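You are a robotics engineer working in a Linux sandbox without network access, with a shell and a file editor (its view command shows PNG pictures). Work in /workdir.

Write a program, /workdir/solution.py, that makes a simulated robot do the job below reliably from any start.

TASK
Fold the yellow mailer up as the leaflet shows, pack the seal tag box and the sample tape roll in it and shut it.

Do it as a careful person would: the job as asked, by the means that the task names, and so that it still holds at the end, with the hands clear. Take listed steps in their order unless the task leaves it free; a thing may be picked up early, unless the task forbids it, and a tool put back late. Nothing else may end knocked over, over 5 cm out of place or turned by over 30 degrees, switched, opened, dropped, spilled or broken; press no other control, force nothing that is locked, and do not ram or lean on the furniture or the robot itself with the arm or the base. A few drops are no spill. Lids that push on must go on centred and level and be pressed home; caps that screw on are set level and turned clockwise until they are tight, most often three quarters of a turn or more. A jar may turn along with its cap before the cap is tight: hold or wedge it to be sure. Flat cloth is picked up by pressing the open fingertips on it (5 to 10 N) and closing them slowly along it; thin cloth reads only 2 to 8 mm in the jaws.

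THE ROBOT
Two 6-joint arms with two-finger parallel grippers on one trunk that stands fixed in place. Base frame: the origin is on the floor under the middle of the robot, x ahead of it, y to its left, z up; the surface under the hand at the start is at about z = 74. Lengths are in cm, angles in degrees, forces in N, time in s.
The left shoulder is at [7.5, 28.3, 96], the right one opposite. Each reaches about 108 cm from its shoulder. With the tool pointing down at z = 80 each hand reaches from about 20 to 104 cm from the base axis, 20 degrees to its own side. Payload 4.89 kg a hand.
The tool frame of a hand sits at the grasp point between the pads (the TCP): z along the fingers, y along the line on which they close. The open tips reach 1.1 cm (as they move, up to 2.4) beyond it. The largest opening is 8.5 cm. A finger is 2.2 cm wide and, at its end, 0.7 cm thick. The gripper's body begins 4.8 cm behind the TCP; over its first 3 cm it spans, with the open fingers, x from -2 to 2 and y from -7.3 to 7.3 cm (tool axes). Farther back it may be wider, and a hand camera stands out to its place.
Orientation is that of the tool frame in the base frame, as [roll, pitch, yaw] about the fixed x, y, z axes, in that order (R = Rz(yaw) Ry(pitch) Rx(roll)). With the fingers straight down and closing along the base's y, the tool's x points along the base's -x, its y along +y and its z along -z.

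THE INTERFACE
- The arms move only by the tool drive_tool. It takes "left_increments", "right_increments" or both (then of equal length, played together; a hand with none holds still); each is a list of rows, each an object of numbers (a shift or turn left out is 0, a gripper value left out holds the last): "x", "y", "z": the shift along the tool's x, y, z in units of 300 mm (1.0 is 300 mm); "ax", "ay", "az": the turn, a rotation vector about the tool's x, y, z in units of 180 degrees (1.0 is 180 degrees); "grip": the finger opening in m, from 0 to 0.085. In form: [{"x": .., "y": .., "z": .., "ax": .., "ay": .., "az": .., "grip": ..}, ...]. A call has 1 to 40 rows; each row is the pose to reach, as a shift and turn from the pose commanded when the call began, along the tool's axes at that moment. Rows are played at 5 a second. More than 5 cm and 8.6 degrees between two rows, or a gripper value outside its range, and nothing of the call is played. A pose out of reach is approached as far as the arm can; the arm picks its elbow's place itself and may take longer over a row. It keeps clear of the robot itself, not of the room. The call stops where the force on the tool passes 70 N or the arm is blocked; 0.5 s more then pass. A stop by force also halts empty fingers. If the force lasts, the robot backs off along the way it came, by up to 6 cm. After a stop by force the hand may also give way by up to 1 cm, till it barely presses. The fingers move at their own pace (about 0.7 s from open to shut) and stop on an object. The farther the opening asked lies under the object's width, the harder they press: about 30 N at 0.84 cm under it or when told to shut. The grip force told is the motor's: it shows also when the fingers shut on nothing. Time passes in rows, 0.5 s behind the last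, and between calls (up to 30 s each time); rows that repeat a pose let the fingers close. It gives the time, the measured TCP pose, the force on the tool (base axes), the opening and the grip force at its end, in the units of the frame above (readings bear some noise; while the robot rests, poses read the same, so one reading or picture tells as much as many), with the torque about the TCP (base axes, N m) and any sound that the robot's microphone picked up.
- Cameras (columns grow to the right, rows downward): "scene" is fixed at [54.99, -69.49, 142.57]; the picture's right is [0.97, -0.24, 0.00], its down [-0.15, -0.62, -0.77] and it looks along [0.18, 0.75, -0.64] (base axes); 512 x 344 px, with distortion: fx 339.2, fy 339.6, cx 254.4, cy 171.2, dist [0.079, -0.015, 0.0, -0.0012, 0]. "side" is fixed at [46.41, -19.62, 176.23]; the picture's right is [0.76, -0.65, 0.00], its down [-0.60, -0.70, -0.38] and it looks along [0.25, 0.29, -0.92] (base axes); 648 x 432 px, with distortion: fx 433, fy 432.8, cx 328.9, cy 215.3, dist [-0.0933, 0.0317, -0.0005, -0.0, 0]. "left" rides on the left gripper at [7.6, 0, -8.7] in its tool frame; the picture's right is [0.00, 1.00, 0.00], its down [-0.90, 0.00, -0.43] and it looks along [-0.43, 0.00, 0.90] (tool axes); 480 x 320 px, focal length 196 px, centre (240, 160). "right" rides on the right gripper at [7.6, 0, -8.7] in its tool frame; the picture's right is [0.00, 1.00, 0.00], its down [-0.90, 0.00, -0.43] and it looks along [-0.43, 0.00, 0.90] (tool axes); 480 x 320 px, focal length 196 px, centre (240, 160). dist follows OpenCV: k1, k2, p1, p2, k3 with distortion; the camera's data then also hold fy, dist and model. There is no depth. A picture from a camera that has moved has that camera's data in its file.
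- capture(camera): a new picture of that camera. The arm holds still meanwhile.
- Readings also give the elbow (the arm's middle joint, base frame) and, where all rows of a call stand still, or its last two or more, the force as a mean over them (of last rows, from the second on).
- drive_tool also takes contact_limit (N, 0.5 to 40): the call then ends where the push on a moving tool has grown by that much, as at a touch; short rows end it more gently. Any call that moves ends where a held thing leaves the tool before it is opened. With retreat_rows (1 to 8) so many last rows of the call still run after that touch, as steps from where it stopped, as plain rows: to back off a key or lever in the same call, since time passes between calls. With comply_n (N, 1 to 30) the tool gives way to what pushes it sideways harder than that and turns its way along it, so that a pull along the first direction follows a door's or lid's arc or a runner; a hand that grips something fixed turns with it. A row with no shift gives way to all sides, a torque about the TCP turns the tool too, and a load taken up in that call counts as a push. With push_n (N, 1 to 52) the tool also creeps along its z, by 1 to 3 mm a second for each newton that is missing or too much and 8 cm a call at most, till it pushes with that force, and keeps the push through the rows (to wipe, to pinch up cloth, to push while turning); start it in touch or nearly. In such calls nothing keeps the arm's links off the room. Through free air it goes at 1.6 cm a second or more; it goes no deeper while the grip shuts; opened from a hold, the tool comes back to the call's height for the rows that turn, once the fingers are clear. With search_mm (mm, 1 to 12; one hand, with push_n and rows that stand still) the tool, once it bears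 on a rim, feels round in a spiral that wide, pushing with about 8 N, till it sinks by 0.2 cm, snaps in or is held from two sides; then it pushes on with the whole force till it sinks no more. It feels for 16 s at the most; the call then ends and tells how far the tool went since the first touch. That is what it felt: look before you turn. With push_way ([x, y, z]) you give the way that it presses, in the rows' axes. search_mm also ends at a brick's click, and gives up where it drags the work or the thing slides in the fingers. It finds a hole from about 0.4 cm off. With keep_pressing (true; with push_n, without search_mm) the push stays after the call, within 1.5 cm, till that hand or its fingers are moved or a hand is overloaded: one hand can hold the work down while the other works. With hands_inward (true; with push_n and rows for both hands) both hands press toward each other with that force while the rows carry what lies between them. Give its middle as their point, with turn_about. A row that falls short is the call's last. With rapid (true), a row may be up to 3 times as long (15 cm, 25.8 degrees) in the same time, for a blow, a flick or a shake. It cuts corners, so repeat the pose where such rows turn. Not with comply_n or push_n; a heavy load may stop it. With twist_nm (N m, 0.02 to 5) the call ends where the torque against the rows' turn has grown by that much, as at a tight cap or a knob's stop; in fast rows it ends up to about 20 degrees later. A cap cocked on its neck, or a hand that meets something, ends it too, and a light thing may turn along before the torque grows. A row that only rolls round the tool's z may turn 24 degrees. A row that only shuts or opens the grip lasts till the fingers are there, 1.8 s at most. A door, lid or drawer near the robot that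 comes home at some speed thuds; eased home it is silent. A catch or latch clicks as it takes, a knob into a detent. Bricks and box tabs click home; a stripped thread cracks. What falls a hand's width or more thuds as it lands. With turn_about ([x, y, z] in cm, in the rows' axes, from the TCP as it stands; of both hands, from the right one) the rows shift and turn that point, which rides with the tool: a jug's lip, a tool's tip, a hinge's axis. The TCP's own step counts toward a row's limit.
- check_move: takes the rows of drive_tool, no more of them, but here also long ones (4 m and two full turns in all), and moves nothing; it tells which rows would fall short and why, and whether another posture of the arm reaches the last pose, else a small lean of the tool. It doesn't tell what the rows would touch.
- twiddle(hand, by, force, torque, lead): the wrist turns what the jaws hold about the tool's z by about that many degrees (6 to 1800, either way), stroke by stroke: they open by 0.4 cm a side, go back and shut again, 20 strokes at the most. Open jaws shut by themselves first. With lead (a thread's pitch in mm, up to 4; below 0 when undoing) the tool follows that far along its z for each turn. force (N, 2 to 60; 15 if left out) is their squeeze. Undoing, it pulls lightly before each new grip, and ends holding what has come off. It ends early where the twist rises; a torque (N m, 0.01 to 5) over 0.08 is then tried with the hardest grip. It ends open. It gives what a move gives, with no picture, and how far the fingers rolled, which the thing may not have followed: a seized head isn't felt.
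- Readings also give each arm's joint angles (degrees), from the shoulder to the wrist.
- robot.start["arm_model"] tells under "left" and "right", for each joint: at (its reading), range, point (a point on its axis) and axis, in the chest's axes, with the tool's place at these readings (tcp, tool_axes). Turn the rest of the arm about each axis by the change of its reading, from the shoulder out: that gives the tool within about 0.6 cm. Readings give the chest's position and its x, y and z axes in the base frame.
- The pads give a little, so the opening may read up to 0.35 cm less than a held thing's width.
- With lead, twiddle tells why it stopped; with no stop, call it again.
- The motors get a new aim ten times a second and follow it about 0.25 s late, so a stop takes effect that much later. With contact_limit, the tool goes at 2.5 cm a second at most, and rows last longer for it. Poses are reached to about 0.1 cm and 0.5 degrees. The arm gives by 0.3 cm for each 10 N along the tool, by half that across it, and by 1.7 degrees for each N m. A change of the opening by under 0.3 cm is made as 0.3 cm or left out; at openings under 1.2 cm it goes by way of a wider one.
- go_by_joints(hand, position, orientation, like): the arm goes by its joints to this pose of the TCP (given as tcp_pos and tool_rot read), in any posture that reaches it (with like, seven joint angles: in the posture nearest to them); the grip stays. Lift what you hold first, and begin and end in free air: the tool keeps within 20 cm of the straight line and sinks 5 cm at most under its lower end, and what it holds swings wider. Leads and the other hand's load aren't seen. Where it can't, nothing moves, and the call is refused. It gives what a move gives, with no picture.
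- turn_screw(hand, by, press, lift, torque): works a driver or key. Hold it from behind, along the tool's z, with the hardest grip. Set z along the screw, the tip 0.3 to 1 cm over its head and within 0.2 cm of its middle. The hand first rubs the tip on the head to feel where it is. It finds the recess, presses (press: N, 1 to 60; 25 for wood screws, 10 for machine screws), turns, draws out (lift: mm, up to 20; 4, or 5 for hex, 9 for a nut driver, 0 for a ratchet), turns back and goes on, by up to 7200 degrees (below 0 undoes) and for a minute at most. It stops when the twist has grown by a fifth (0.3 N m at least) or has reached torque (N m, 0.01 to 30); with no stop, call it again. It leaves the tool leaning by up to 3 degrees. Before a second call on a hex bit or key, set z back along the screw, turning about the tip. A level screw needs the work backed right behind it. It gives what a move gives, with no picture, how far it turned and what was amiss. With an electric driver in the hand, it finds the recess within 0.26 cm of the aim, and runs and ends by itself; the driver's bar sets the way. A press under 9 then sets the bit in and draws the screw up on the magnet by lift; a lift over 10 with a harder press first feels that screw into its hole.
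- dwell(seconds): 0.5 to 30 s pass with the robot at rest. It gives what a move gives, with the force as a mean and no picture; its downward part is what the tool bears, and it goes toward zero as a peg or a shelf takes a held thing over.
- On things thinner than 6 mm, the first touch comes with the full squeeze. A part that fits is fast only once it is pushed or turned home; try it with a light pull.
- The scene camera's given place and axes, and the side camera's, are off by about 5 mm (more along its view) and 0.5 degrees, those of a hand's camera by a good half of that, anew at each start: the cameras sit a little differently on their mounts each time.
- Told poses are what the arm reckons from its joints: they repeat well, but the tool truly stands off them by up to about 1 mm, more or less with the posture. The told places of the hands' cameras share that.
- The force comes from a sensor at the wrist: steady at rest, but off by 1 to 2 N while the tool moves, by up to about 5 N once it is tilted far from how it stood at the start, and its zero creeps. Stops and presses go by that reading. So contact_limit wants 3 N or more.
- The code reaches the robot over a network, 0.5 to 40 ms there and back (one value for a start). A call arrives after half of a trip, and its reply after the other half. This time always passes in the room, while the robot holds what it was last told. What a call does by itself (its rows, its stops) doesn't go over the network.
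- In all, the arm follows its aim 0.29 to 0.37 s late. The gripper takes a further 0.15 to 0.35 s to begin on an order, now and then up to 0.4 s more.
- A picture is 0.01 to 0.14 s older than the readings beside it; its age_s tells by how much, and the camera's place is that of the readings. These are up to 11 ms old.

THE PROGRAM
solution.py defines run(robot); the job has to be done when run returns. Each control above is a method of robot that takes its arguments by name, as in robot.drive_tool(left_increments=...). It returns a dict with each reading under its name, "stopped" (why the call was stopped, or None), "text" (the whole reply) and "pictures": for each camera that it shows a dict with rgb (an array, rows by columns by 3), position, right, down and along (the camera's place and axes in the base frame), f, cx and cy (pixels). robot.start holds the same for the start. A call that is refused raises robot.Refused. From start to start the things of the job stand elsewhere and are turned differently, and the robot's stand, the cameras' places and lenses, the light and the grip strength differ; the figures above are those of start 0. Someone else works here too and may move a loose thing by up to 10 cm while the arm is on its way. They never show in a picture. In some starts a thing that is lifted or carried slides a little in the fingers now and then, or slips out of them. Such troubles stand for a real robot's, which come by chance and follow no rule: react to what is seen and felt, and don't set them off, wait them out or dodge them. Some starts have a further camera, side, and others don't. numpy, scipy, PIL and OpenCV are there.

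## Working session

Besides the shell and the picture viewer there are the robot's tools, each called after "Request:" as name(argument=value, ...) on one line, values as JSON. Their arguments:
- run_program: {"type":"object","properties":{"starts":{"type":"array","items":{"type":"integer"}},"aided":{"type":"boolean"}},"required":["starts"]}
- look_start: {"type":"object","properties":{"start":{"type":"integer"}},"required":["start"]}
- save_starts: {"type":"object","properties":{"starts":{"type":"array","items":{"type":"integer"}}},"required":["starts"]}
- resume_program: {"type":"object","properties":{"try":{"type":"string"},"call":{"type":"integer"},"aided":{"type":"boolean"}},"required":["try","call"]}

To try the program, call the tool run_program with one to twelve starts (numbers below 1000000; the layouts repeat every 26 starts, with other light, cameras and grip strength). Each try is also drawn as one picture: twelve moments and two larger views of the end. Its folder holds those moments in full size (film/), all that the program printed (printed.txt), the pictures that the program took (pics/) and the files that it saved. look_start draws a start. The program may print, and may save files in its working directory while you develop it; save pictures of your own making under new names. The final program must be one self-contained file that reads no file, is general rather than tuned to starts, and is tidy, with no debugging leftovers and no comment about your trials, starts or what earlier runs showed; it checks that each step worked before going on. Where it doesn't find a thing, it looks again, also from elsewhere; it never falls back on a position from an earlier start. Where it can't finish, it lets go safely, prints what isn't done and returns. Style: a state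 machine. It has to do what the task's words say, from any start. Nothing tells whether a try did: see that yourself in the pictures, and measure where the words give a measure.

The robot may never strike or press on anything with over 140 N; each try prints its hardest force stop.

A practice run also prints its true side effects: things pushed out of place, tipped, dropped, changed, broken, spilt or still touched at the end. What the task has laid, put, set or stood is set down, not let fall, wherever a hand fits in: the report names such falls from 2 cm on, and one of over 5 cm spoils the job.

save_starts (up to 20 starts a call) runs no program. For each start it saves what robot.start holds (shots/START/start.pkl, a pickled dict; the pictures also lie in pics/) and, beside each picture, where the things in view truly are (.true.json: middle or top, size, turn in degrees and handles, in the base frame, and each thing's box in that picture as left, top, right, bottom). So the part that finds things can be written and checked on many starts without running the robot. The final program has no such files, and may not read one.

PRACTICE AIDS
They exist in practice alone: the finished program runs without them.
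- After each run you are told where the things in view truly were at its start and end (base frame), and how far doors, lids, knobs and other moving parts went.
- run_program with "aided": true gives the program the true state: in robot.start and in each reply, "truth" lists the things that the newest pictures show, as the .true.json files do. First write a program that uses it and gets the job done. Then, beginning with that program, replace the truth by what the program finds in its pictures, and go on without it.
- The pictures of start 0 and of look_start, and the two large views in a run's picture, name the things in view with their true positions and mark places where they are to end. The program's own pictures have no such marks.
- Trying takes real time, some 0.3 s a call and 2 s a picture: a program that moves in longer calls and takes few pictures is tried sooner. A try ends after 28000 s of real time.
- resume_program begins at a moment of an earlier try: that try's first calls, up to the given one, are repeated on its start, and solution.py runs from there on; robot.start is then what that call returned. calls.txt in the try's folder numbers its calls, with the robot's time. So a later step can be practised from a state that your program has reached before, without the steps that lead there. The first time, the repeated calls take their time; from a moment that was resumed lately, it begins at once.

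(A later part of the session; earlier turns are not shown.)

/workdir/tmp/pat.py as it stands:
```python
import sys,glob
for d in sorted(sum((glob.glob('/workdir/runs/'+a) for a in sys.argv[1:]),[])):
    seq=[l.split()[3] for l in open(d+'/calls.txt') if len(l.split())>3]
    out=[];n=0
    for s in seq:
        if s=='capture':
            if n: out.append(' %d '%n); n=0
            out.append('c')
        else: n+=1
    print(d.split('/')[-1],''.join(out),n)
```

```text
truly, at the start (base frame, cm): yellow mailer middle [77.6, -4.9, 74.1], turned 15.0 degrees; seal tag box middle [71.7, 31.8, 74.8], turned -39.0 degrees; yellow mailer inside top [77.5, -4.5, 74.3], turned 15.0 degrees; sample tape roll middle [85.1, -30.2, 74.9], turned 134.0 degrees; yellow mailer tuck flap middle [71.6, 18.3, 74.1], turned to -0.0 degrees (shut 90.0, open 0.0); yellow mailer left lid wing middle [63.5, 8.3, 74.1], turned to 0.0 degrees (shut 90.0, open 0.0); yellow mailer lid middle [73.6, 10.9, 74.1], turned to -0.0 degrees (shut 90.0, open 0.0); yellow mailer left back ear middle [64.7, 0.1, 74.1], turned to 0.0 degrees (shut 90.0, open 0.0); yellow mailer right lid wing middle [83.7, 13.5, 74.1], turned to 0.0 degrees (shut 90.0, open 0.0); yellow mailer back wall middle [75.6, 3.1, 74.1], turned to -0.0 degrees (shut 90.0, open 0.0); yellow mailer right back ear middle [86.5, 5.8, 74.1], turned to 0.0 degrees (shut 90.0, open 0.0); yellow mailer left outer wall middle [65.6, -8.0, 74.1], turned to -0.0 degrees (shut 90.0, open 0.0); yellow mailer left wall top middle [62.4, -8.8, 74.1], turned to -0.0 degrees (shut 90.0, open 0.0); yellow mailer left inner wall middle [59.2, -9.6, 74.1], turned to -0.0 degrees (shut 90.0, open 0.0)
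truly, at the end (base frame, cm): yellow mailer middle [66.6, 0.3, 74.1], turned -89.0 degrees; seal tag box middle [66.7, 5.2, 75.1], turned -3.0 degrees; yellow mailer inside top [67.0, 0.3, 74.3], turned -89.0 degrees; sample tape roll middle [66.9, -1.6, 75.2], turned 132.0 degrees; yellow mailer left wall top middle [66.4, 9.4, 80.2], turned to 94.0 degrees (shut 90.0, open 0.0); yellow mailer right wall top middle [66.8, -8.7, 80.3], turned to 90.3 degrees (shut 90.0, open 0.0); yellow mailer left outer wall middle [66.4, 9.7, 77.2], turned to 89.6 degrees (shut 90.0, open 0.0); yellow mailer left back ear middle [69.3, 9.4, 77.0], turned to 89.5 degrees (shut 90.0, open 0.0); yellow mailer left lid wing middle [66.5, 8.5, 77.9], turned to 90.2 degrees (shut 90.0, open 0.0); yellow mailer right outer wall middle [66.8, -9.0, 77.2], turned to 89.5 degrees (shut 90.0, open 0.0); yellow mailer right back ear middle [69.6, -8.6, 77.0], turned to 89.5 degrees (shut 90.0, open 0.0); yellow mailer left inner wall middle [66.4, 9.0, 77.2], turned to 85.3 degrees (shut 90.0, open 0.0); yellow mailer right lid wing middle [66.9, -7.9, 77.9], turned to 89.2 degrees (shut 90.0, open 0.0); yellow mailer right inner wall middle [66.8, -8.3, 77.3], turned to 89.0 degrees (shut 90.0, open 0.0); yellow mailer left front ear middle [63.5, 9.3, 77.1], turned to 89.4 degrees (shut 90.0, open 0.0); yellow mailer right front ear middle [63.9, -8.7, 77.1], turned to 89.4 degrees (shut 90.0, open 0.0)
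truly, parts that move: yellow mailer tuck flap turns from 90 (shut) to 0 (open) degrees: -0 at the start, -0 to 111.6 on the way, 88.8 at the end; yellow mailer left lid wing turns from 90 (shut) to 0 (open) degrees: 0 at the start, -0.1 to 164.5 on the way, 90.2 at the end; yellow mailer lid turns from 90 (shut) to 0 (open) degrees: -0 at the start, -9.1 to 90.8 on the way, 90.8 at the end; yellow mailer left back ear turns from 90 (shut) to 0 (open) degrees: 0 at the start, -58.1 to 149 on the way, 89.5 at the end; yellow mailer right lid wing turns from 90 (shut) to 0 (open) degrees: 0 at the start, 0 to 162.8 on the way, 89.2 at the end; yellow mailer back wall turns from 90 (shut) to 0 (open) degrees: -0 at the start, -0 to 156.6 on the way, 91.1 at the end; yellow mailer right back ear turns from 90 (shut) to 0 (open) degrees: 0 at the start, -58.1 to 149.7 on the way, 89.5 at the end; yellow mailer left outer wall turns from 90 (shut) to 0 (open) degrees: -0 at the start, -0 to 90.4 on the way, 89.6 at the end
The mailer is folded, packed and shut.

start 425: the program ran to its end; ended at 699 s after 279 calls; force stops 0; side effects: none; picture: runs/064_start425/film.png
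truly, at the start (base frame, cm): yellow mailer middle [74.7, 5.9, 74.1], turned -73.0 degrees; seal tag box middle [66.5, 47.0, 74.8], turned -109.0 degrees; yellow mailer inside top [75.0, 6.1, 74.3], turned -73.0 degrees; sample tape roll middle [59.7, -0.8, 74.9], turned -19.0 degrees; yellow mailer left inner wall middle [69.0, 24.2, 74.1], turned to -0.0 degrees (shut 90.0, open 0.0); yellow mailer left wall top middle [70.0, 21.0, 74.1], turned to -0.0 degrees (shut 90.0, open 0.0); yellow mailer left outer wall middle [71.0, 17.8, 74.1], turned to -0.0 degrees (shut 90.0, open 0.0); yellow mailer left front ear middle [63.6, 14.3, 74.1], turned to -0.0 degrees (shut 90.0, open 0.0); yellow mailer left back ear middle [79.0, 19.1, 74.1], turned to 0.0 degrees (shut 90.0, open 0.0); yellow mailer left lid wing middle [87.1, 20.7, 74.1], turned to 0.0 degrees (shut 90.0, open 0.0); yellow mailer right front ear middle [70.3, -7.2, 74.1], turned to -0.0 degrees (shut 90.0, open 0.0); yellow mailer front wall middle [66.9, 3.5, 74.1], turned to 0.0 degrees (shut 90.0, open 0.0); yellow mailer back wall middle [82.5, 8.4, 74.1], turned to -0.0 degrees (shut 90.0, open 0.0); yellow mailer right outer wall middle [78.4, -5.9, 74.1], turned to -0.0 degrees (shut 90.0, open 0.0); yellow mailer right wall top middle [79.4, -9.1, 74.1], turned to -0.0 degrees (shut 90.0, open 0.0); yellow mailer right inner wall middle [80.3, -12.3, 74.1], turned to -0.0 degrees (shut 90.0, open 0.0)
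truly, at the end (base frame, cm): yellow mailer middle [61.4, 0.8, 74.1], turned -91.0 degrees; seal tag box middle [62.0, 5.8, 75.1], turned 174.0 degrees; yellow mailer inside top [61.8, 0.8, 74.3], turned -91.0 degrees; sample tape roll middle [61.7, -1.0, 75.2], turned -18.0 degrees; yellow mailer left wall top middle [61.5, 9.8, 80.2], turned to 94.1 degrees (shut 90.0, open 0.0); yellow mailer right wall top middle [61.2, -8.3, 80.2], turned to 91.3 degrees (shut 90.0, open 0.0); yellow mailer left outer wall middle [61.5, 10.1, 77.2], turned to 89.6 degrees (shut 90.0, open 0.0); yellow mailer left back ear middle [64.3, 9.7, 77.0], turned to 89.5 degrees (shut 90.0, open 0.0); yellow mailer left lid wing middle [61.6, 9.0, 77.9], turned to 89.6 degrees (shut 90.0, open 0.0); yellow mailer right back ear middle [64.0, -8.3, 77.0], turned to 89.5 degrees (shut 90.0, open 0.0); yellow mailer left inner wall middle [61.5, 9.4, 77.2], turned to 85.2 degrees (shut 90.0, open 0.0); yellow mailer right outer wall middle [61.2, -8.6, 77.2], turned to 89.5 degrees (shut 90.0, open 0.0); yellow mailer right lid wing middle [61.3, -7.5, 77.9], turned to 89.0 degrees (shut 90.0, open 0.0); yellow mailer right inner wall middle [61.2, -7.9, 77.3], turned to 88.0 degrees (shut 90.0, open 0.0); yellow mailer left front ear middle [58.6, 9.8, 77.1], turned to 89.4 degrees (shut 90.0, open 0.0); yellow mailer right front ear middle [58.3, -8.2, 77.1], turned to 89.4 degrees (shut 90.0, open 0.0)
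truly, parts that move: yellow mailer left inner wall turns from 90 (shut) to 0 (open) degrees: -0 at the start, -0 to 109.2 on the way, 85.2 at the end; yellow mailer left wall top turns from 90 (shut) to 0 (open) degrees: -0 at the start, -0.2 to 98.1 on the way, 94.1 at the end; yellow mailer left outer wall turns from 90 (shut) to 0 (open) degrees: -0 at the start, -0 to 90.4 on the way, 89.6 at the end; yellow mailer left front ear turns from 90 (shut) to 0 (open) degrees: -0 at the start, -0 to 155.4 on the way, 89.4 at the end; yellow mailer left back ear turns from 90 (shut) to 0 (open) degrees: 0 at the start, -58.1 to 146.7 on the way, 89.5 at the end; yellow mailer left lid wing turns from 90 (shut) to 0 (open) degrees: 0 at the start, 0 to 163.5 on the way, 89.6 at the end; yellow mailer right front ear turns from 90 (shut) to 0 (open) degrees: -0 at the start, -0 to 152.4 on the way, 89.4 at the end; yellow mailer front wall turns from 90 (shut) to 0 (open) degrees: 0 at the start, 0 to 99.3 on the way, 89.2 at the end
The mailer is folded, packed and shut.

start 426: the program ran to its end; ended at 730 s after 299 calls; force stops 0; side effects: none; picture: runs/064_start426/film.png
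truly, at the start (base frame, cm): yellow mailer middle [77.7, 3.8, 74.1], turned 161.0 degrees; seal tag box middle [60.7, 23.7, 74.8], turned 106.0 degrees; yellow mailer inside top [77.6, 3.4, 74.3], turned 161.0 degrees; sample tape roll middle [58.9, -20.0, 74.9], turned -59.0 degrees; yellow mailer right lid wing middle [62.6, -8.2, 74.1], turned to 0.0 degrees (shut 90.0, open 0.0); yellow mailer tuck flap middle [70.0, -18.8, 74.1], turned to -0.0 degrees (shut 90.0, open 0.0); yellow mailer right inner wall middle [59.7, 10.0, 74.1], turned to -0.0 degrees (shut 90.0, open 0.0); yellow mailer right front ear middle [69.7, 15.1, 74.1], turned to -0.0 degrees (shut 90.0, open 0.0); yellow mailer right wall top middle [62.8, 8.9, 74.1], turned to -0.0 degrees (shut 90.0, open 0.0); yellow mailer lid middle [72.5, -11.6, 74.1], turned to -0.0 degrees (shut 90.0, open 0.0); yellow mailer right back ear middle [64.5, -0.2, 74.1], turned to 0.0 degrees (shut 90.0, open 0.0); yellow mailer right outer wall middle [66.0, 7.8, 74.1], turned to -0.0 degrees (shut 90.0, open 0.0); yellow mailer back wall middle [75.1, -4.0, 74.1], turned to -0.0 degrees (shut 90.0, open 0.0); yellow mailer front wall middle [80.4, 11.6, 74.1], turned to 0.0 degrees (shut 90.0, open 0.0); yellow mailer left lid wing middle [82.4, -14.9, 74.1], turned to 0.0 degrees (shut 90.0, open 0.0)
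truly, at the end (base frame, cm): yellow mailer middle [61.4, 0.5, 74.1], turned -89.0 degrees; seal tag box middle [61.8, 5.2, 75.1], turned 176.0 degrees; yellow mailer inside top [61.8, 0.5, 74.3], turned -89.0 degrees; sample tape roll middle [61.5, -1.6, 75.2], turned -56.0 degrees; yellow mailer right wall top middle [61.5, -8.5, 80.2], turned to 92.0 degrees (shut 90.0, open 0.0); yellow mailer left wall top middle [61.3, 9.5, 80.2], turned to 94.1 degrees (shut 90.0, open 0.0); yellow mailer right outer wall middle [61.5, -8.9, 77.2], turned to 89.5 degrees (shut 90.0, open 0.0); yellow mailer right back ear middle [64.3, -8.5, 77.0], turned to 89.5 degrees (shut 90.0, open 0.0); yellow mailer left outer wall middle [61.3, 9.8, 77.2], turned to 89.6 degrees (shut 90.0, open 0.0); yellow mailer left back ear middle [64.1, 9.5, 77.0], turned to 89.5 degrees (shut 90.0, open 0.0); yellow mailer right lid wing middle [61.6, -7.7, 77.8], turned to 89.0 degrees (shut 90.0, open 0.0); yellow mailer left lid wing middle [61.4, 8.7, 77.8], turned to 89.3 degrees (shut 90.0, open 0.0); yellow mailer right inner wall middle [61.5, -8.1, 77.3], turned to 87.3 degrees (shut 90.0, open 0.0); yellow mailer left inner wall middle [61.3, 9.1, 77.2], turned to 85.2 degrees (shut 90.0, open 0.0); yellow mailer right front ear middle [58.5, -8.5, 77.1], turned to 89.4 degrees (shut 90.0, open 0.0); yellow mailer left front ear middle [58.3, 9.5, 77.1], turned to 89.4 degrees (shut 90.0, open 0.0)
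truly, parts that move: yellow mailer right lid wing turns from 90 (shut) to 0 (open) degrees: 0 at the start, 0 to 162.1 on the way, 89 at the end; yellow mailer tuck flap turns from 90 (shut) to 0 (open) degrees: -0 at the start, -0 to 114.8 on the way, 88.2 at the end; yellow mailer right inner wall turns from 90 (shut) to 0 (open) degrees: -0 at the start, -0 to 110.7 on the way, 87.3 at the end; yellow mailer right front ear turns from 90 (shut) to 0 (open) degrees: -0 at the start, -0 to 153.6 on the way, 89.4 at the end; yellow mailer right wall top turns from 90 (shut) to 0 (open) degrees: -0 at the start, -0 to 97.6 on the way, 92 at the end; yellow mailer lid turns from 90 (shut) to 0 (open) degrees: -0 at the start, -8.7 to 91.4 on the way, 91.4 at the end; yellow mailer right back ear turns from 90 (shut) to 0 (open) degrees: 0 at the start, -56.4 to 150.7 on the way, 89.5 at the end; yellow mailer right outer wall turns from 90 (shut) to 0 (open) degrees: -0 at the start, -0 to 90.4 on the way, 89.5 at the end
The mailer is folded, packed and shut.

start 427: the program ran to its end; ended at 681 s after 267 calls; force stops 0; side effects: none; picture: runs/064_start427/film.png
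truly, at the start (base frame, cm): yellow mailer middle [76.4, -10.6, 74.1], turned 6.0 degrees; seal tag box middle [67.7, 37.1, 74.8], turned 180.0 degrees; yellow mailer inside top [76.4, -10.2, 74.3], turned 6.0 degrees; sample tape roll middle [74.6, -32.2, 74.9], turned -31.0 degrees; yellow mailer left inner wall middle [57.4, -12.5, 74.1], turned to -0.0 degrees (shut 90.0, open 0.0); yellow mailer left wall top middle [60.7, -12.2, 74.1], turned to -0.0 degrees (shut 90.0, open 0.0); yellow mailer left front ear middle [66.0, -19.8, 74.1], turned to -0.0 degrees (shut 90.0, open 0.0); yellow mailer left outer wall middle [64.1, -11.9, 74.1], turned to -0.0 degrees (shut 90.0, open 0.0); yellow mailer left back ear middle [64.4, -3.7, 74.1], turned to 0.0 degrees (shut 90.0, open 0.0); yellow mailer tuck flap middle [74.0, 13.2, 74.1], turned to -0.0 degrees (shut 90.0, open 0.0); yellow mailer left lid wing middle [64.4, 4.5, 74.1], turned to 0.0 degrees (shut 90.0, open 0.0); yellow mailer front wall middle [77.2, -18.7, 74.1], turned to 0.0 degrees (shut 90.0, open 0.0); yellow mailer lid middle [74.8, 5.5, 74.1], turned to -0.0 degrees (shut 90.0, open 0.0); yellow mailer back wall middle [75.6, -2.4, 74.1], turned to -0.0 degrees (shut 90.0, open 0.0); yellow mailer right lid wing middle [85.1, 6.6, 74.1], turned to 0.0 degrees (shut 90.0, open 0.0)
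truly, at the end (base frame, cm): yellow mailer middle [61.5, 0.4, 74.1], turned -89.0 degrees; seal tag box middle [61.8, 5.4, 75.1], turned 177.0 degrees; yellow mailer inside top [61.9, 0.4, 74.3], turned -89.0 degrees; sample tape roll middle [62.2, -1.5, 75.2], turned -30.0 degrees; yellow mailer left wall top middle [61.4, 9.4, 80.2], turned to 94.7 degrees (shut 90.0, open 0.0); yellow mailer right wall top middle [61.6, -8.6, 80.2], turned to 91.7 degrees (shut 90.0, open 0.0); yellow mailer left outer wall middle [61.4, 9.8, 77.2], turned to 89.6 degrees (shut 90.0, open 0.0); yellow mailer left back ear middle [64.2, 9.4, 77.0], turned to 89.5 degrees (shut 90.0, open 0.0); yellow mailer right back ear middle [64.4, -8.6, 77.0], turned to 89.5 degrees (shut 90.0, open 0.0); yellow mailer right outer wall middle [61.6, -9.0, 77.2], turned to 89.5 degrees (shut 90.0, open 0.0); yellow mailer left lid wing middle [61.6, 8.6, 77.8], turned to 90.0 degrees (shut 90.0, open 0.0); yellow mailer left inner wall middle [61.4, 9.0, 77.2], turned to 84.6 degrees (shut 90.0, open 0.0); yellow mailer right lid wing middle [61.7, -7.8, 77.8], turned to 89.4 degrees (shut 90.0, open 0.0); yellow mailer right inner wall middle [61.6, -8.2, 77.3], turned to 87.6 degrees (shut 90.0, open 0.0); yellow mailer left front ear middle [58.5, 9.4, 77.1], turned to 89.4 degrees (shut 90.0, open 0.0); yellow mailer right front ear middle [58.7, -8.6, 77.1], turned to 89.4 degrees (shut 90.0, open 0.0)
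truly, parts that move: yellow mailer left inner wall turns from 90 (shut) to 0 (open) degrees: -0 at the start, -0 to 109.9 on the way, 84.6 at the end; yellow mailer left wall top turns from 90 (shut) to 0 (open) degrees: -0 at the start, -0.3 to 98.1 on the way, 94.7 at the end; yellow mailer left front ear turns from 90 (shut) to 0 (open) degrees: -0 at the start, -0 to 158.4 on the way, 89.4 at the end; yellow mailer left outer wall turns from 90 (shut) to 0 (open) degrees: -0 at the start, -0 to 90.4 on the way, 89.6 at the end; yellow mailer left back ear turns from 90 (shut) to 0 (open) degrees: 0 at the start, -55.9 to 148 on the way, 89.5 at the end; yellow mailer tuck flap turns from 90 (shut) to 0 (open) degrees: -0 at the start, -0 to 113.6 on the way, 88.2 at the end; yellow mailer left lid wing turns from 90 (shut) to 0 (open) degrees: 0 at the start, 0 to 163.9 on the way, 90 at the end; yellow mailer front wall turns from 90 (shut) to 0 (open) degrees: 0 at the start, 0 to 99.3 on the way, 89.2 at the end
The mailer is folded, packed and shut.
```

```bash
cd /workdir; cmp solution.py tmp/final_064.py && cmp solution.py runs/064_start416/solution.py && echo same; python3 tmp/pat.py '064_*' | cut -c10-; cat runs/064_*/printed.txt | sort | uniq -c; python3 - <<'E'
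import cv2,numpy as np,glob
ims=[]
for d in sorted(glob.glob('runs/064_*')):
    f=sorted(glob.glob(d+'/pics/*_right.png'))[-1]; g=sorted(glob.glob(d+'/pics/*_left.png'))[-1]
    a=np.hstack([cv2.imread(x)[70:200,165:315][::-1,::-1] for x in (g,f)])
    a=cv2.resize(a,None,fx=1.3,fy=1.3); cv2.putText(a,d[-3:],(4,16),0,0.6,(255,255,255),2); ims.append(a)
cv2.imwrite('tmp/a.png',np.vstack([np.hstack(ims[k:k+3]) for k in range(0,12,3)]))
E
```

```text
same
416  1 cc 5 cc 5 cc 1 cc 1 cc 1 cc 14 c 6 c 8 cc 12 cc 12 c 4 cc 12 c 4 cc 19 c 4 cc 15 c 4 cc 2 c 6 cc 2 c 8 cc 6 cc 2 c 8 cc 10 cc 10 cc 12 cc 4 c 12 cc 9 cc 0
417  1 cc 1 c 8 cc 5 cc 5 cc 1 cc 1 cc 1 cc 14 c 6 c 8 cc 12 cc 12 c 4 cc 12 c 4 cc 19 c 4 cc 15 c 4 cc 2 c 8 cc 6 cc 2 c 8 cc 10 cc 10 cc 12 cc 4 c 12 cc 9 cc 0
418  1 cc 1 c 8 cc 5 cc 5 cc 5 cc 1 cc 1 cc 1 cc 14 c 6 c 8 cc 12 cc 12 c 4 cc 12 c 4 cc 19 c 4 cc 15 c 4 cc 2 c 8 cc 6 cc 2 c 8 cc 10 cc 10 cc 12 cc 4 c 12 cc 9 cc 0
419  1 cc 1 c 8 cc 5 cc 5 cc 1 cc 1 cc 1 cc 14 c 6 c 8 cc 12 cc 12 c 4 cc 12 c 4 cc 19 c 4 cc 15 c 4 cc 2 c 8 cc 6 cc 2 c 8 cc 10 cc 10 cc 12 cc 4 c 12 cc 9 cc 0
420  1 cc 1 c 8 cc 6 cc 5 cc 5 cc 5 cc 1 cc 1 cc 1 cc 14 c 6 c 8 cc 12 cc 12 c 4 cc 12 c 4 cc 19 c 4 cc 15 c 4 cc 2 c 8 cc 6 cc 2 c 8 cc 10 cc 10 cc 12 cc 4 c 12 cc 9 cc 0
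421  1 cc 1 c 8 c 8 cc 5 cc 5 cc 1 cc 1 cc 1 cc 14 c 6 c 8 cc 12 cc 12 c 4 cc 12 c 4 cc 19 c 4 cc 15 c 4 cc 2 c 8 cc 6 cc 2 c 8 cc 10 cc 10 cc 12 cc 4 c 12 cc 9 cc 0
422  1 cc 1 c 8 cc 5 cc 5 cc 1 cc 1 cc 1 cc 14 c 6 c 8 cc 12 cc 12 c 4 cc 12 c 4 cc 19 c 4 cc 15 c 4 cc 2 c 6 cc 2 c 8 cc 6 cc 2 c 8 cc 10 cc 10 cc 12 cc 4 c 12 cc 9 cc 0
423  1 cc 5 cc 5 cc 5 cc 5 cc 1 cc 1 cc 1 cc 14 c 6 c 8 cc 12 cc 12 c 4 cc 12 c 4 cc 19 c 4 cc 15 c 4 cc 2 c 8 cc 6 cc 2 c 8 cc 10 cc 10 cc 12 cc 4 c 12 cc 9 cc 0
424  1 cc 5 cc 5 cc 5 cc 1 cc 1 cc 1 cc 14 c 6 c 8 cc 12 cc 12 c 4 cc 12 c 4 cc 19 c 4 cc 15 c 4 cc 2 c 8 cc 6 cc 2 c 8 cc 10 cc 10 cc 12 cc 4 c 12 cc 9 cc 0
425  1 cc 1 c 8 cc 5 cc 5 cc 5 cc 1 cc 1 cc 1 cc 14 c 6 c 8 cc 12 cc 12 c 4 cc 12 c 4 cc 19 c 4 cc 15 c 4 cc 2 c 8 cc 6 cc 2 c 8 cc 10 cc 10 cc 12 cc 4 c 12 cc 9 cc 0
426  1 cc 1 c 8 c 8 cc 5 cc 5 cc 5 cc 1 cc 1 cc 1 cc 14 c 6 c 8 cc 12 cc 12 c 4 cc 12 c 4 cc 19 c 4 cc 15 c 4 cc 2 c 8 cc 6 cc 2 c 6 cc 2 c 8 cc 10 cc 10 cc 12 cc 4 c 12 cc 9 cc 0
427  1 cc 5 cc 5 cc 5 cc 1 cc 1 cc 1 cc 14 c 6 c 8 cc 12 cc 12 c 4 cc 12 c 4 cc 19 c 4 cc 15 c 4 cc 2 c 8 cc 6 cc 2 c 8 cc 10 cc 10 cc 12 cc 4 c 12 cc 9 cc 0
     12 The mailer is folded, packed and shut.
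```

View /workdir/tmp/a.png

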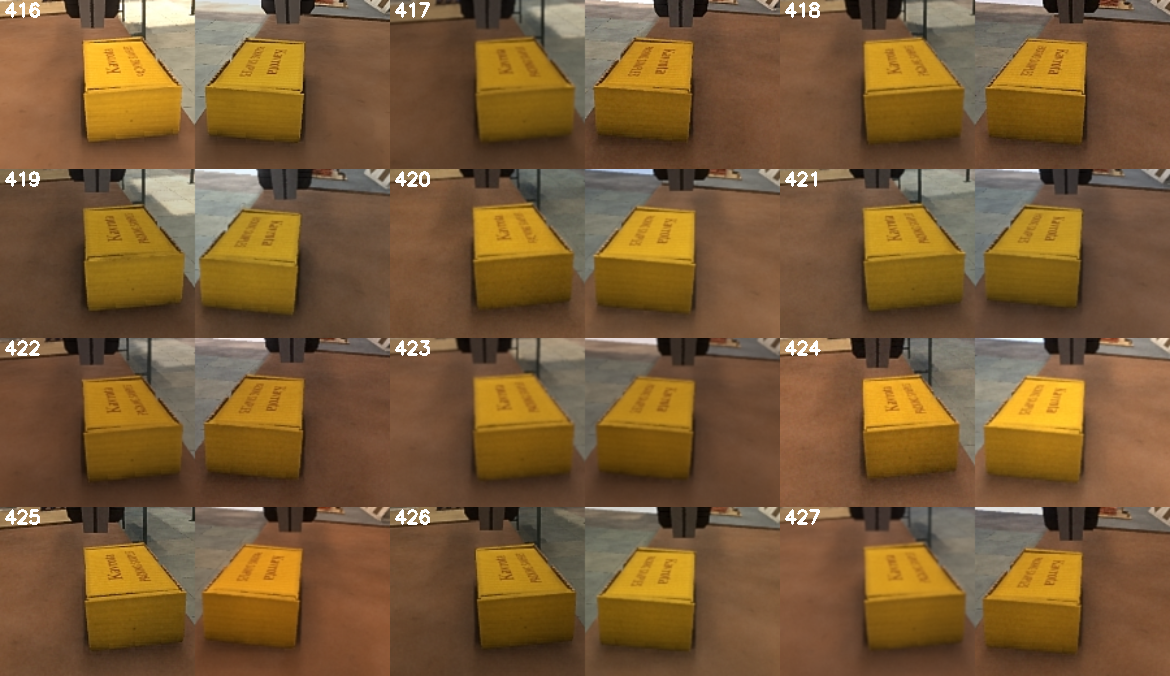

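```bash
cd /workdir && cmp solution.py tmp/final_064.py && echo same && wc solution.py && ls -d runs/064* && ls runs/064*416* && cat runs/064*416*/printed.txt | head -50
```

```text
same
 1486  8745 73178 solution.py
runs/064_start416
runs/064_start417
runs/064_start418
runs/064_start419
runs/064_start420
runs/064_start421
runs/064_start422
runs/064_start423
runs/064_start424
runs/064_start425
runs/064_start426
runs/064_start427
calls.txt
film
film.png
pics
printed.txt
solution.py
The mailer is folded, packed and shut.
```

```bash
cd /workdir && grep -n "def \|^class " solution.py | head -200
```

```text
27:class Trouble(Exception):
31:class Setback(Exception):
35:def vec(*values):
39:def unit(v):
44:def sin(degrees):
48:def cos(degrees):
52:def wrap(degrees):
56:def turn(axis, degrees):
61:def steps(first, last, size):
66:def interpolate(x, *rows):
72:def attitude(spin=0.0, side=0.0, back=0.0):
79:def tip_reach(opening):
84:def tip_extent(axes, direction, opening=0.0):
90:def to_numbers(pose):
99:def to_pose(numbers):
104:def without_lean(axes):
111:class Frame:
114:    def __init__(self, x, y, yaw):
119:    def world(self, point):
122:    def local(self, point):
125:    def tip(self, point, axes, opening=0.0):
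130:    def against(self, point, normal, axes, opening=0.0):
135:    def under(self, edge, normal, axes, overlap):
141:class Arms:
144:    def __init__(self, robot):
150:    def measured(self, hand):
154:    def opening(self, hand):
157:    def force(self, hand):
160:    def shifted(self, hand, shift=(0, 0, 0), opening=None):
165:    def rows(self, hand, poses):
176:    def plan(self, paths, step, swing):
190:    def drive(self, plan, **options):
195:    def move(self, paths, step=4.0, swing=8.0, hold=0, limit=None, carrying=False):
222:    def bear_down(self, hand, newtons):
228:    def settle(self, hand):
232:    def wait(self, seconds):
235:    def picture(self, camera):
249:def mirrored(half):
253:def blank_panels():
263:        def placed(points, side=1):
266:        def strip(*half):
283:def ears_of(end):
287:def flap_of(end):
291:def placement(name, folds):
303:def on_panel(name, u, v, folds):
309:def on_lid(lid, reach):
314:def on_tuck(lid, tuck, reach):
324:def hand_parts(opening, own):
338:def filled(polygons, shape):
345:def sample(image, pixels):
350:def grown(mask, pixels):
354:def solid(mask):
360:class View:
363:    def __init__(self, hand, picture, mount, hands):
383:    def hidden_by(self, hands):
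393:    def colour_cast(self, rgb):
402:    def camera(self, mount=None):
407:    def project(self, points, mount=None):
412:    def rays(self, pixels):
416:    def ground(self, pixels, height=0.0):
421:    def patches(self, colour, height):
430:def rim_gaps(view, colour, polygons, reach):
459:def align(views, colour, outline, start, slack, reaches):
482:def agreement(views, colour, outline, values):
493:def mailer_faces(frame, folds, eye):
504:def mailer_outline(folds, free=()):
506:    def outline(values, view, mount=None):
512:def fit_mailer(views, guess, folds, free=(), reaches=(12, 8, 5, 3, 3)):
520:def read_mailer(views, guess, folds, free, doubts):
530:        def merit(angle):
537:def search_mailer(views, folds, free=()):
541:    def middle(masks):
560:def calibrate(views, frame):
569:def table_edge(views):
591:class Item:
594:    def __init__(self, name, hand, colour, footprint, height, bore=0.0):
602:    def outline(self, values, view):
613:    def sightings(self, views):
618:    def find(self, views, tint='cool'):
631:def things_to_pack():
646:class Skills:
649:    def __init__(self, robot):
655:    def go(self, hand, path, **options):
658:    def ease(self, hand, path, limit=15, hold=0):
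663:    def pinch(self, hand, pose, least, most):
669:    def back_off(self):
682:    def look(self, poses):
687:    def overview(self, x=68.0, y=0.0):
692:    def station(self, inset):
696:    def watch_pose(self, end, from_side=False):
702:    def step_aside(self, working):
707:    def press(self, hand, u, v, axes, newtons, opening=0.0, height=CARD):
714:    def let_go(self, hand, way=UP):
719:    def slide(self, goals, middle, across):
726:        def follow(stages, **options):
736:    def grip_pose(self, item, frame, rise, spare):
741:    def has_grip(self, item):
744:    def pick(self, item):
761:    def carry(self, item, stages):
766:    def set_down(self, item, frame, floor):
773:    def release(self, item, spare, rise):
778:    def stow(self, item, u):
780:        def at(u, v):
789:    def span(self, item):
794:    def nudge(self, item):
803:    def pull_clear(self, item):
814:    def reach_under_front(self):
822:    def leave_by_right(self):
826:    def crease_back_wall(self):
828:        def lift(angle):
839:    def push_lid(self, angle, out=0.0):
846:    def push_front(self, angle):
850:    def hold_base(self):
854:    def reach_under_lid(self):
861:    def lift_lid(self):
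868:    def lift_front(self):
876:    def overfold_back_wall(self):
887:    def holding_front(self, end, angle, opening, out=0.0):
893:    def take_front(self, end, upright):
902:    def leave_front(self, end, rest):
911:    def drag(self, hand, goal):
918:    def right_back_wall(self, end):
920:        def push(angle):
928:    def fold_ears(self, end):
935:            def push(angle, gap=0.0):
948:    def lift_flap(self, end):
958:        def raised(angle):
964:    def astride(self, end, z, opening, side=0.0):
969:    def roll_flap(self, end):
974:    def catch_flap(self, end):
976:        def around(angle, opening, out=0.0):
986:    def latch_flap(self, end):
1003:    def holding_end(self, end, rise, opening):
1007:    def take_end(self, end):
1013:    def leave_end(self, end):
1018:    def fold_wing(self, end):
1023:        def push(angle, gap=0.0):
1036:    def crease_tuck(self):
1040:        def grip(tuck, opening, out=0.0):
1053:    def spanning(self, front, back):
1059:    def squeeze_tuck(self):
1061:        def squeezing(lid, tuck, reach, rise=0.0):
1070:    def guide_tuck_in(self):
1076:    def bear_lid_down(self):
1078:        def bearing(lid):
1085:    def hold_corner(self):
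1089:    def leave_corner(self):
1092:    def open_lid(self):
1096:        def lifting(lid, out=0.0):
1106:    def press_top(self, end, u, v, height, most):
1120:class Job(Skills):
1124:    def __init__(self, robot):
1133:    def open_ends(self):
1137:    def survey(self):
1154:    def lane(self):
1159:    def in_the_way(self):
1164:    def off_station(self, inset, reach, degrees):
1170:    def park(self):
1182:    def turn(self):
1193:    def calibrate(self):
1208:    def measure(self, poses=None):
1226:    def loose_creases(self):
1230:    def bent(self, *names):
1234:    def inspect(self):
1265:    def within(self, place, length, width):
1270:    def packing_step(self, views):
1293:    def place(self):
1298:    def crease(self):
1304:    def walls(self):
1321:    def overfold(self):
1328:    def ears(self):
1337:    def hold_for(self, end, upright):
1344:    def unhold_for(self, end):
1350:    def roll_end(self):
1374:    def square(self):
1382:    def pack(self):
1389:    def free_item(self):
1395:    def make_room(self):
1402:    def wing(self):
1410:    def tuck(self):
1418:    def lid(self):
1436:    def press_home(self):
1443:    def seat_ends(self):
1451:    def recover(self):
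1457:    def give_up(self, reason):
1472:def run(robot):
```

```bash
cd /workdir && sed -n 736,800p solution.py && sed -n 1265,1292p solution.py && sed -n 1382,1402p solution.py && sed -n 1451,1486p solution.py; head -5 runs/064_start416/calls.txt; wc -l runs/064_start4*/calls.txt
```

```text
    def grip_pose(self, item, frame, rise, spare):
        """The hand's pose round a thing in this frame, raised so far and with so much room in the jaws."""
        position, axes, _ = frame.tip((0, 0, 0.6 + rise), attitude(back=-13), item.width)
        return position, axes, min(item.width + spare, 8.5)

    def has_grip(self, item):
        return self.arms.reply[item.hand + '_grip_force'] > 5 and abs(self.arms.opening(item.hand) - item.width) < 0.6

    def pick(self, item):
        """Grips a thing, provided that it still lies where it was seen."""
        frame = item.find(self.look({item.hand: self.grip_pose(item, item.frame, 11, 2.8)}))
        if frame is None or np.linalg.norm(frame.origin - item.frame.origin) > 3:
            return False
        if item.round:
            frame = Frame(frame.x, frame.y, item.frame.yaw)
        else:
            frame = Frame(frame.x, frame.y, item.frame.yaw + wrap(2 * (frame.yaw - item.frame.yaw)) / 2)
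        item.frame = frame
        self.go(item.hand, [self.grip_pose(item, frame, rise, 2.8) for rise in (9, 2.4)], step=2)
        if self.go(item.hand, self.grip_pose(item, frame, 0, 2.8), limit=8):
            self.go(item.hand, self.grip_pose(item, frame, 0, -SQUEEZE), hold=5)
        if not self.has_grip(item):
            self.release(item, 2.8, 12)
        return self.has_grip(item)

    def carry(self, item, stages):
        """Takes the held thing through these (frame, rise). Tells whether it is still held."""
        poses = [self.grip_pose(item, frame, rise, -SQUEEZE) for frame, rise in stages]
        return self.go(item.hand, poses, step=2.5, carrying=True) and self.has_grip(item)

    def set_down(self, item, frame, floor):
        """Lowers the held thing till it bears. Tells whether that was on this floor, or on a flat thing there."""
        poses = [self.grip_pose(item, frame, floor + rise, -SQUEEZE) for rise in (2.5, 0.6, -0.15)]
        height = self.arms.aim[item.hand][0][2]
        self.go(item.hand, [pose for pose in poses if pose[0][2] < height], step=0.5, limit=6, carrying=True)
        return self.arms.aim[item.hand][0][2] < poses[-1][0][2] + 2.4

    def release(self, item, spare, rise):
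        """Opens the jaws so much wider than the thing and draws the hand back."""
        self.go(item.hand, self.arms.shifted(item.hand, opening=min(item.width + spare, 8.5)), hold=3)
        self.go(item.hand, self.arms.shifted(item.hand, -rise * self.arms.aim[item.hand][1][:, 2]), step=2.5)

    def stow(self, item, u):
        """Brings the held thing over the end wall and sets it on the mailer's floor, or else back beside it."""
        def at(u, v):
            return Frame(*self.box.world((u, v, 0))[:2], self.box.yaw)
        beside, above = at(19 * np.sign(self.box.local(item.frame.origin)[0]), -0.3), at(u, 0)
        held = self.carry(item, [(item.frame, 1.0), (beside, 1.0), (beside, 8.2), (above, 8.2)])
        if held and not self.set_down(item, at(u, 0.3), CARD) and self.has_grip(item):
            if self.carry(item, [(above, 8.2), (beside, 8.2), (beside, 3.0)]):
                self.set_down(item, beside, 0.0)
        self.release(item, 0.8, 12)

    def span(self, item):
        """The least and the greatest u that a thing covers."""
        us = [self.box.local(corner)[0] for corner in item.frame.world(item.footprint)]
        return min(us), max(us)

    def nudge(self, item):
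        """Pushes a thing along the floor to the left end, with a fifth to spare as the mailer creeps too."""
        (left, right), v = self.span(item), self.box.local(item.frame.origin)[1]
        axes, first, last = attitude(back=-13), min(right + 2.2, 4.6), right + 0.9 - 1.2 * (left + PACK_LIMIT)
        self.go(item.hand, [self.box.tip((first, v - 0.2 * z, z), axes) for z in (16, 7.5)])
        self.ease(item.hand, self.box.tip((first, v, 1.0), axes), limit=6)
        self.go(item.hand, [self.box.tip((last, v, 1.0), axes), self.box.tip((last + 0.6, v, 1.2), axes)], step=0.8)
    def within(self, place, length, width):
        """Whether this place is so near the mailer's middle in u and in v."""
        u, v, _ = self.box.local(place)
        return abs(u) < length and abs(v) < width

    def packing_step(self, views):
        """Names what is next to do for the first thing that does not yet lie in its place."""
        for self.item in self.items:
            item = self.item
            glimpses = [place for _, place in item.sightings(views) if self.within(place, 28, 14)]
            inside = [Frame(*place[:2], SQUARE) for place in glimpses if self.within(place, OUTER, BACK)]
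            item.frame = (item.find(views, 'not yellow') or inside[0]) if inside else item.find(views)
            for x, y in LOOKOUTS:
                item.frame = item.frame or item.find(self.overview(x, y))
            if item.frame is None and glimpses:
                item.frame = Frame(*glimpses[0][:2], SQUARE)
                return 'free_item'
            if item.frame is None:
                raise Trouble(f'the {item.name} cannot be found')
            if not self.within(item.frame.origin, OUTER, BACK):
                return 'free_item' if self.within(item.frame.origin, 17, 11) else 'pack'
            if self.nudges_left and self.span(item)[0] > 0.7 - PACK_LIMIT:
                return 'make_room'
            self.nudges_left = 0
        self.packed = True
        self.end = 1
        return 'wing'

    def pack(self):
        """Puts one thing in the box."""
        self.step_aside(self.item.hand)
        if self.pick(self.item):
            self.stow(self.item, 2.0 if self.item is self.roll else -2.0)
        return 'inspect'

    def free_item(self):
        """Frees a thing that lies too close to the box to be gripped, or not flat."""
        self.step_aside(self.item.hand)
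        self.pull_clear(self.item)
        return 'inspect'

    def make_room(self):
        """Moves the tag box aside for the roll."""
        self.nudges_left -= 1
        self.step_aside('left')
        self.nudge(self.tag_box)
        return 'inspect'

    def wing(self):
    def recover(self):
        """Gets the hands clear after a setback."""
        self.back_off()
        self.doubts = [[name] for name in self.loose_creases()] + self.doubts
        return 'inspect' if self.bent('back') > 10 else 'survey'

    def give_up(self, reason):
        """Says what is left to do and lets go."""
        to_do = ['folding'] * bool(self.open_ends) + ['packing'] * (not self.packed) + ['shutting']
        print(f'Not done: {", ".join(to_do)} the mailer, as {reason}.')
        try:
            self.back_off()
        except (Setback, self.arms.robot.Refused) as halt:
            print(f'The hands stay where they are: {halt}')


# How often a state may be entered; the others thrice.
VISITS = {'survey': 24, 'park': 6, 'turn': 12, 'inspect': 60, 'ears': 5, 'roll_end': 5,
          'pack': 12, 'free_item': 6, 'wing': 5, 'lid': 6, 'press_home': 8, 'recover': 8}


def run(robot):
    job, visits, state = Job(robot), Counter(), 'survey'
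    while state != 'done':
        visits[state] += 1
        try:
            if visits[state] > VISITS.get(state, 3):
                raise Trouble(f'the step "{state}" did not work')
            state = getattr(job, state)()
        except (Setback, robot.Refused) as reason:
            print(f'{state}: {reason}')
            state = 'recover'
        except Trouble as reason:
            job.give_up(reason)
            return
    print('The mailer is folded, packed and shut.')
1 2.3 s drive_tool
2 2.3 s capture
3 2.3 s capture
4 7.6 s drive_tool
5 9.7 s drive_tool
  271 runs/064_start416/calls.txt
  272 runs/064_start417/calls.txt
  279 runs/064_start418/calls.txt
  272 runs/064_start419/calls.txt
  287 runs/064_start420/calls.txt
  281 runs/064_start421/calls.txt
  283 runs/064_start422/calls.txt
  274 runs/064_start423/calls.txt
  267 runs/064_start424/calls.txt
  279 runs/064_start425/calls.txt
  299 runs/064_start426/calls.txt
  267 runs/064_start427/calls.txt
 3331 total
```

```bash
cd /workdir && for s in 416 422 426; do echo == $s; ls runs/064_start$s/pics | grep png | tr '\n' ' '; echo; tail -75 runs/064_start$s/calls.txt | cut -c1-150; done
```

```text
== 416
000_left.png 000_right.png 000_scene.png 000_side.png 002_left.png 003_right.png 011_left.png 012_right.png 020_left.png 021_right.png 024_left.png 025_right.png 027_left.png 028_right.png 031_left.png 032_right.png 053_right.png 063_right.png 075_left.png 076_right.png 094_left.png 095_right.png 111_left.png 117_left.png 118_right.png 134_right.png 140_left.png 141_right.png 164_right.png 169_left.png 170_right.png 188_left.png 194_left.png 195_right.png 198_left.png 206_left.png 207_right.png 210_left.png 220_left.png 221_right.png 228_left.png 229_right.png 232_right.png 242_left.png 243_right.png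 255_left.png 256_right.png 268_left.png 269_right.png 283_left.png 284_right.png 289_right.png 303_left.png 304_right.png 315_left.png 316_right.png 
197 497.8 s drive_tool
198 502.2 s drive_tool
199 504.1 s drive_tool
200 505.7 s drive_tool
201 507.7 s drive_tool
202 507.8 s capture
203 507.8 s capture
204 511.1 s drive_tool
205 513.8 s drive_tool
206 515.6 s drive_tool
207 518.9 s drive_tool
208 524.9 s drive_tool
209 527.8 s drive_tool
210 529.5 s drive_tool
211 531.5 s drive_tool
212 533.8 s drive_tool
213 535.8 s drive_tool
214 535.8 s capture
215 535.9 s capture
216 539.4 s drive_tool
217 542.0 s drive_tool
218 543.9 s drive_tool
219 547.1 s drive_tool
220 553.0 s drive_tool
221 555.8 s drive_tool
222 557.6 s drive_tool
223 559.5 s drive_tool
224 561.7 s drive_tool
225 563.7 s drive_tool
226 563.8 s capture
227 563.8 s capture
228 567.2 s drive_tool
229 569.9 s drive_tool
230 571.7 s drive_tool
231 575.4 s drive_tool
232 577.2 s drive_tool
233 582.2 s drive_tool
234 584.7 s drive_tool
235 586.7 s drive_tool
236 587.9 s drive_tool
237 589.8 s drive_tool
238 592.0 s drive_tool
239 596.9 s drive_tool
240 596.9 s capture
241 596.9 s capture
242 600.2 s drive_tool
243 602.4 s drive_tool
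244 604.1 s drive_tool
245 605.3 s drive_tool
246 605.3 s capture
247 610.1 s drive_tool
248 616.9 s drive_tool
249 621.2 s drive_tool
250 623.2 s drive_tool
251 625.5 s drive_tool
252 627.9 s drive_tool
253 630.3 s drive_tool
254 632.2 s drive_tool
255 633.8 s drive_tool
256 635.6 s drive_tool
257 637.2 s drive_tool
258 641.9 s drive_tool
259 641.9 s capture
260 641.9 s capture
261 647.6 s drive_tool
262 650.4 s drive_tool
263 652.7 s drive_tool
264 654.3 s drive_tool
265 657.4 s drive_tool
266 661.2 s drive_tool
267 663.3 s drive_tool
268 665.1 s drive_tool
269 669.8 s drive_tool
270 669.8 s capture
271 669.8 s capture
== 422
000_left.png 000_right.png 000_scene.png 000_side.png 002_left.png 003_right.png 006_right.png 017_left.png 018_right.png 026_left.png 027_right.png 035_left.png 036_right.png 039_left.png 040_right.png 042_left.png 043_right.png 046_left.png 047_right.png 068_right.png 078_right.png 090_left.png 091_right.png 107_left.png 108_right.png 125_left.png 130_left.png 131_right.png 147_right.png 153_left.png 154_right.png 177_right.png 182_left.png 183_right.png 201_left.png 207_left.png 208_right.png 211_left.png 218_left.png 219_right.png 223_left.png 232_left.png 233_right.png 241_left.png 242_right.png 245_right.png 255_left.png 256_right.png 268_left.png 269_right.png 281_left.png 282_right.png 296_left.png 297_right.png 302_right.png 316_left.png 317_right.png 328_left.png 329_right.png 
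209 524.3 s drive_tool
210 528.4 s drive_tool
211 530.6 s drive_tool
212 532.3 s drive_tool
213 534.3 s drive_tool
214 534.4 s capture
215 534.4 s capture
216 537.8 s drive_tool
217 540.5 s drive_tool
218 542.3 s drive_tool
219 545.6 s drive_tool
220 551.4 s drive_tool
221 554.3 s drive_tool
222 556.1 s drive_tool
223 558.0 s drive_tool
224 560.2 s drive_tool
225 562.3 s drive_tool
226 562.3 s capture
227 562.4 s capture
228 565.8 s drive_tool
229 568.5 s drive_tool
230 570.3 s drive_tool
231 573.6 s drive_tool
232 579.6 s drive_tool
233 582.5 s drive_tool
234 584.3 s drive_tool
235 586.2 s drive_tool
236 588.4 s drive_tool
237 590.5 s drive_tool
238 590.5 s capture
239 590.6 s capture
240 594.1 s drive_tool
241 596.8 s drive_tool
242 598.6 s drive_tool
243 602.3 s drive_tool
244 604.1 s drive_tool
245 609.2 s drive_tool
246 611.6 s drive_tool
247 613.5 s drive_tool
248 614.7 s drive_tool
249 616.6 s drive_tool
250 618.8 s drive_tool
251 623.7 s drive_tool
252 623.7 s capture
253 623.8 s capture
254 627.2 s drive_tool
255 629.5 s drive_tool
256 631.1 s drive_tool
257 632.4 s drive_tool
258 632.4 s capture
259 637.6 s drive_tool
260 643.4 s drive_tool
261 647.7 s drive_tool
262 649.7 s drive_tool
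263 651.9 s drive_tool
264 654.4 s drive_tool
265 656.8 s drive_tool
266 658.7 s drive_tool
267 660.3 s drive_tool
268 662.1 s drive_tool
269 663.8 s drive_tool
270 668.4 s drive_tool
271 668.5 s capture
272 668.5 s capture
273 674.0 s drive_tool
274 676.8 s drive_tool
275 678.7 s drive_tool
276 680.5 s drive_tool
277 683.7 s drive_tool
278 687.5 s drive_tool
279 689.6 s drive_tool
280 691.4 s drive_tool
281 696.1 s drive_tool
282 696.1 s capture
283 696.2 s capture
== 426
000_left.png 000_right.png 000_scene.png 000_side.png 002_left.png 003_right.png 006_left.png 017_right.png 029_left.png 030_right.png 038_left.png 039_right.png 047_left.png 048_right.png 056_left.png 057_right.png 060_left.png 061_right.png 063_left.png 064_right.png 067_left.png 068_right.png 088_right.png 097_right.png 108_left.png 109_right.png 125_left.png 126_right.png 142_left.png 148_left.png 149_right.png 164_right.png 170_left.png 171_right.png 194_right.png 199_left.png 200_right.png 218_left.png 223_left.png 224_right.png 227_left.png 237_left.png 238_right.png 246_left.png 247_right.png 250_right.png 257_left.png 258_right.png 261_right.png 271_left.png 272_right.png 284_left.png 285_right.png 297_left.png 298_right.png 312_left.png 313_right.png 318_right.png 332_left.png 333_right.png 344_left.png 345_right.png 
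225 559.5 s drive_tool
226 563.5 s drive_tool
227 565.4 s drive_tool
228 567.0 s drive_tool
229 569.0 s drive_tool
230 569.1 s capture
231 569.1 s capture
232 572.3 s drive_tool
233 575.0 s drive_tool
234 576.9 s drive_tool
235 580.1 s drive_tool
236 586.0 s drive_tool
237 588.8 s drive_tool
238 590.4 s drive_tool
239 592.3 s drive_tool
240 594.5 s drive_tool
241 596.6 s drive_tool
242 596.6 s capture
243 596.6 s capture
244 600.1 s drive_tool
245 602.8 s drive_tool
246 604.6 s drive_tool
247 607.9 s drive_tool
248 614.0 s drive_tool
249 617.0 s drive_tool
250 618.8 s drive_tool
251 620.6 s drive_tool
252 622.9 s drive_tool
253 624.9 s drive_tool
254 625.0 s capture
255 625.0 s capture
256 628.3 s drive_tool
257 631.0 s drive_tool
258 632.9 s drive_tool
259 636.5 s drive_tool
260 638.4 s drive_tool
261 643.6 s drive_tool
262 646.1 s drive_tool
263 648.1 s drive_tool
264 649.4 s drive_tool
265 651.2 s drive_tool
266 653.5 s drive_tool
267 658.3 s drive_tool
268 658.3 s capture
269 658.4 s capture
270 661.6 s drive_tool
271 663.9 s drive_tool
272 665.5 s drive_tool
273 666.8 s drive_tool
274 666.8 s capture
275 671.5 s drive_tool
276 677.4 s drive_tool
277 681.6 s drive_tool
278 683.7 s drive_tool
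279 685.9 s drive_tool
280 688.4 s drive_tool
281 690.8 s drive_tool
282 692.7 s drive_tool
283 694.3 s drive_tool
284 696.1 s drive_tool
285 697.8 s drive_tool
286 702.4 s drive_tool
287 702.5 s capture
288 702.5 s capture
289 708.1 s drive_tool
290 711.0 s drive_tool
291 713.2 s drive_tool
292 714.9 s drive_tool
293 717.9 s drive_tool
294 721.8 s drive_tool
295 723.8 s drive_tool
296 725.7 s drive_tool
297 730.3 s drive_tool
298 730.3 s capture
299 730.4 s capture
```

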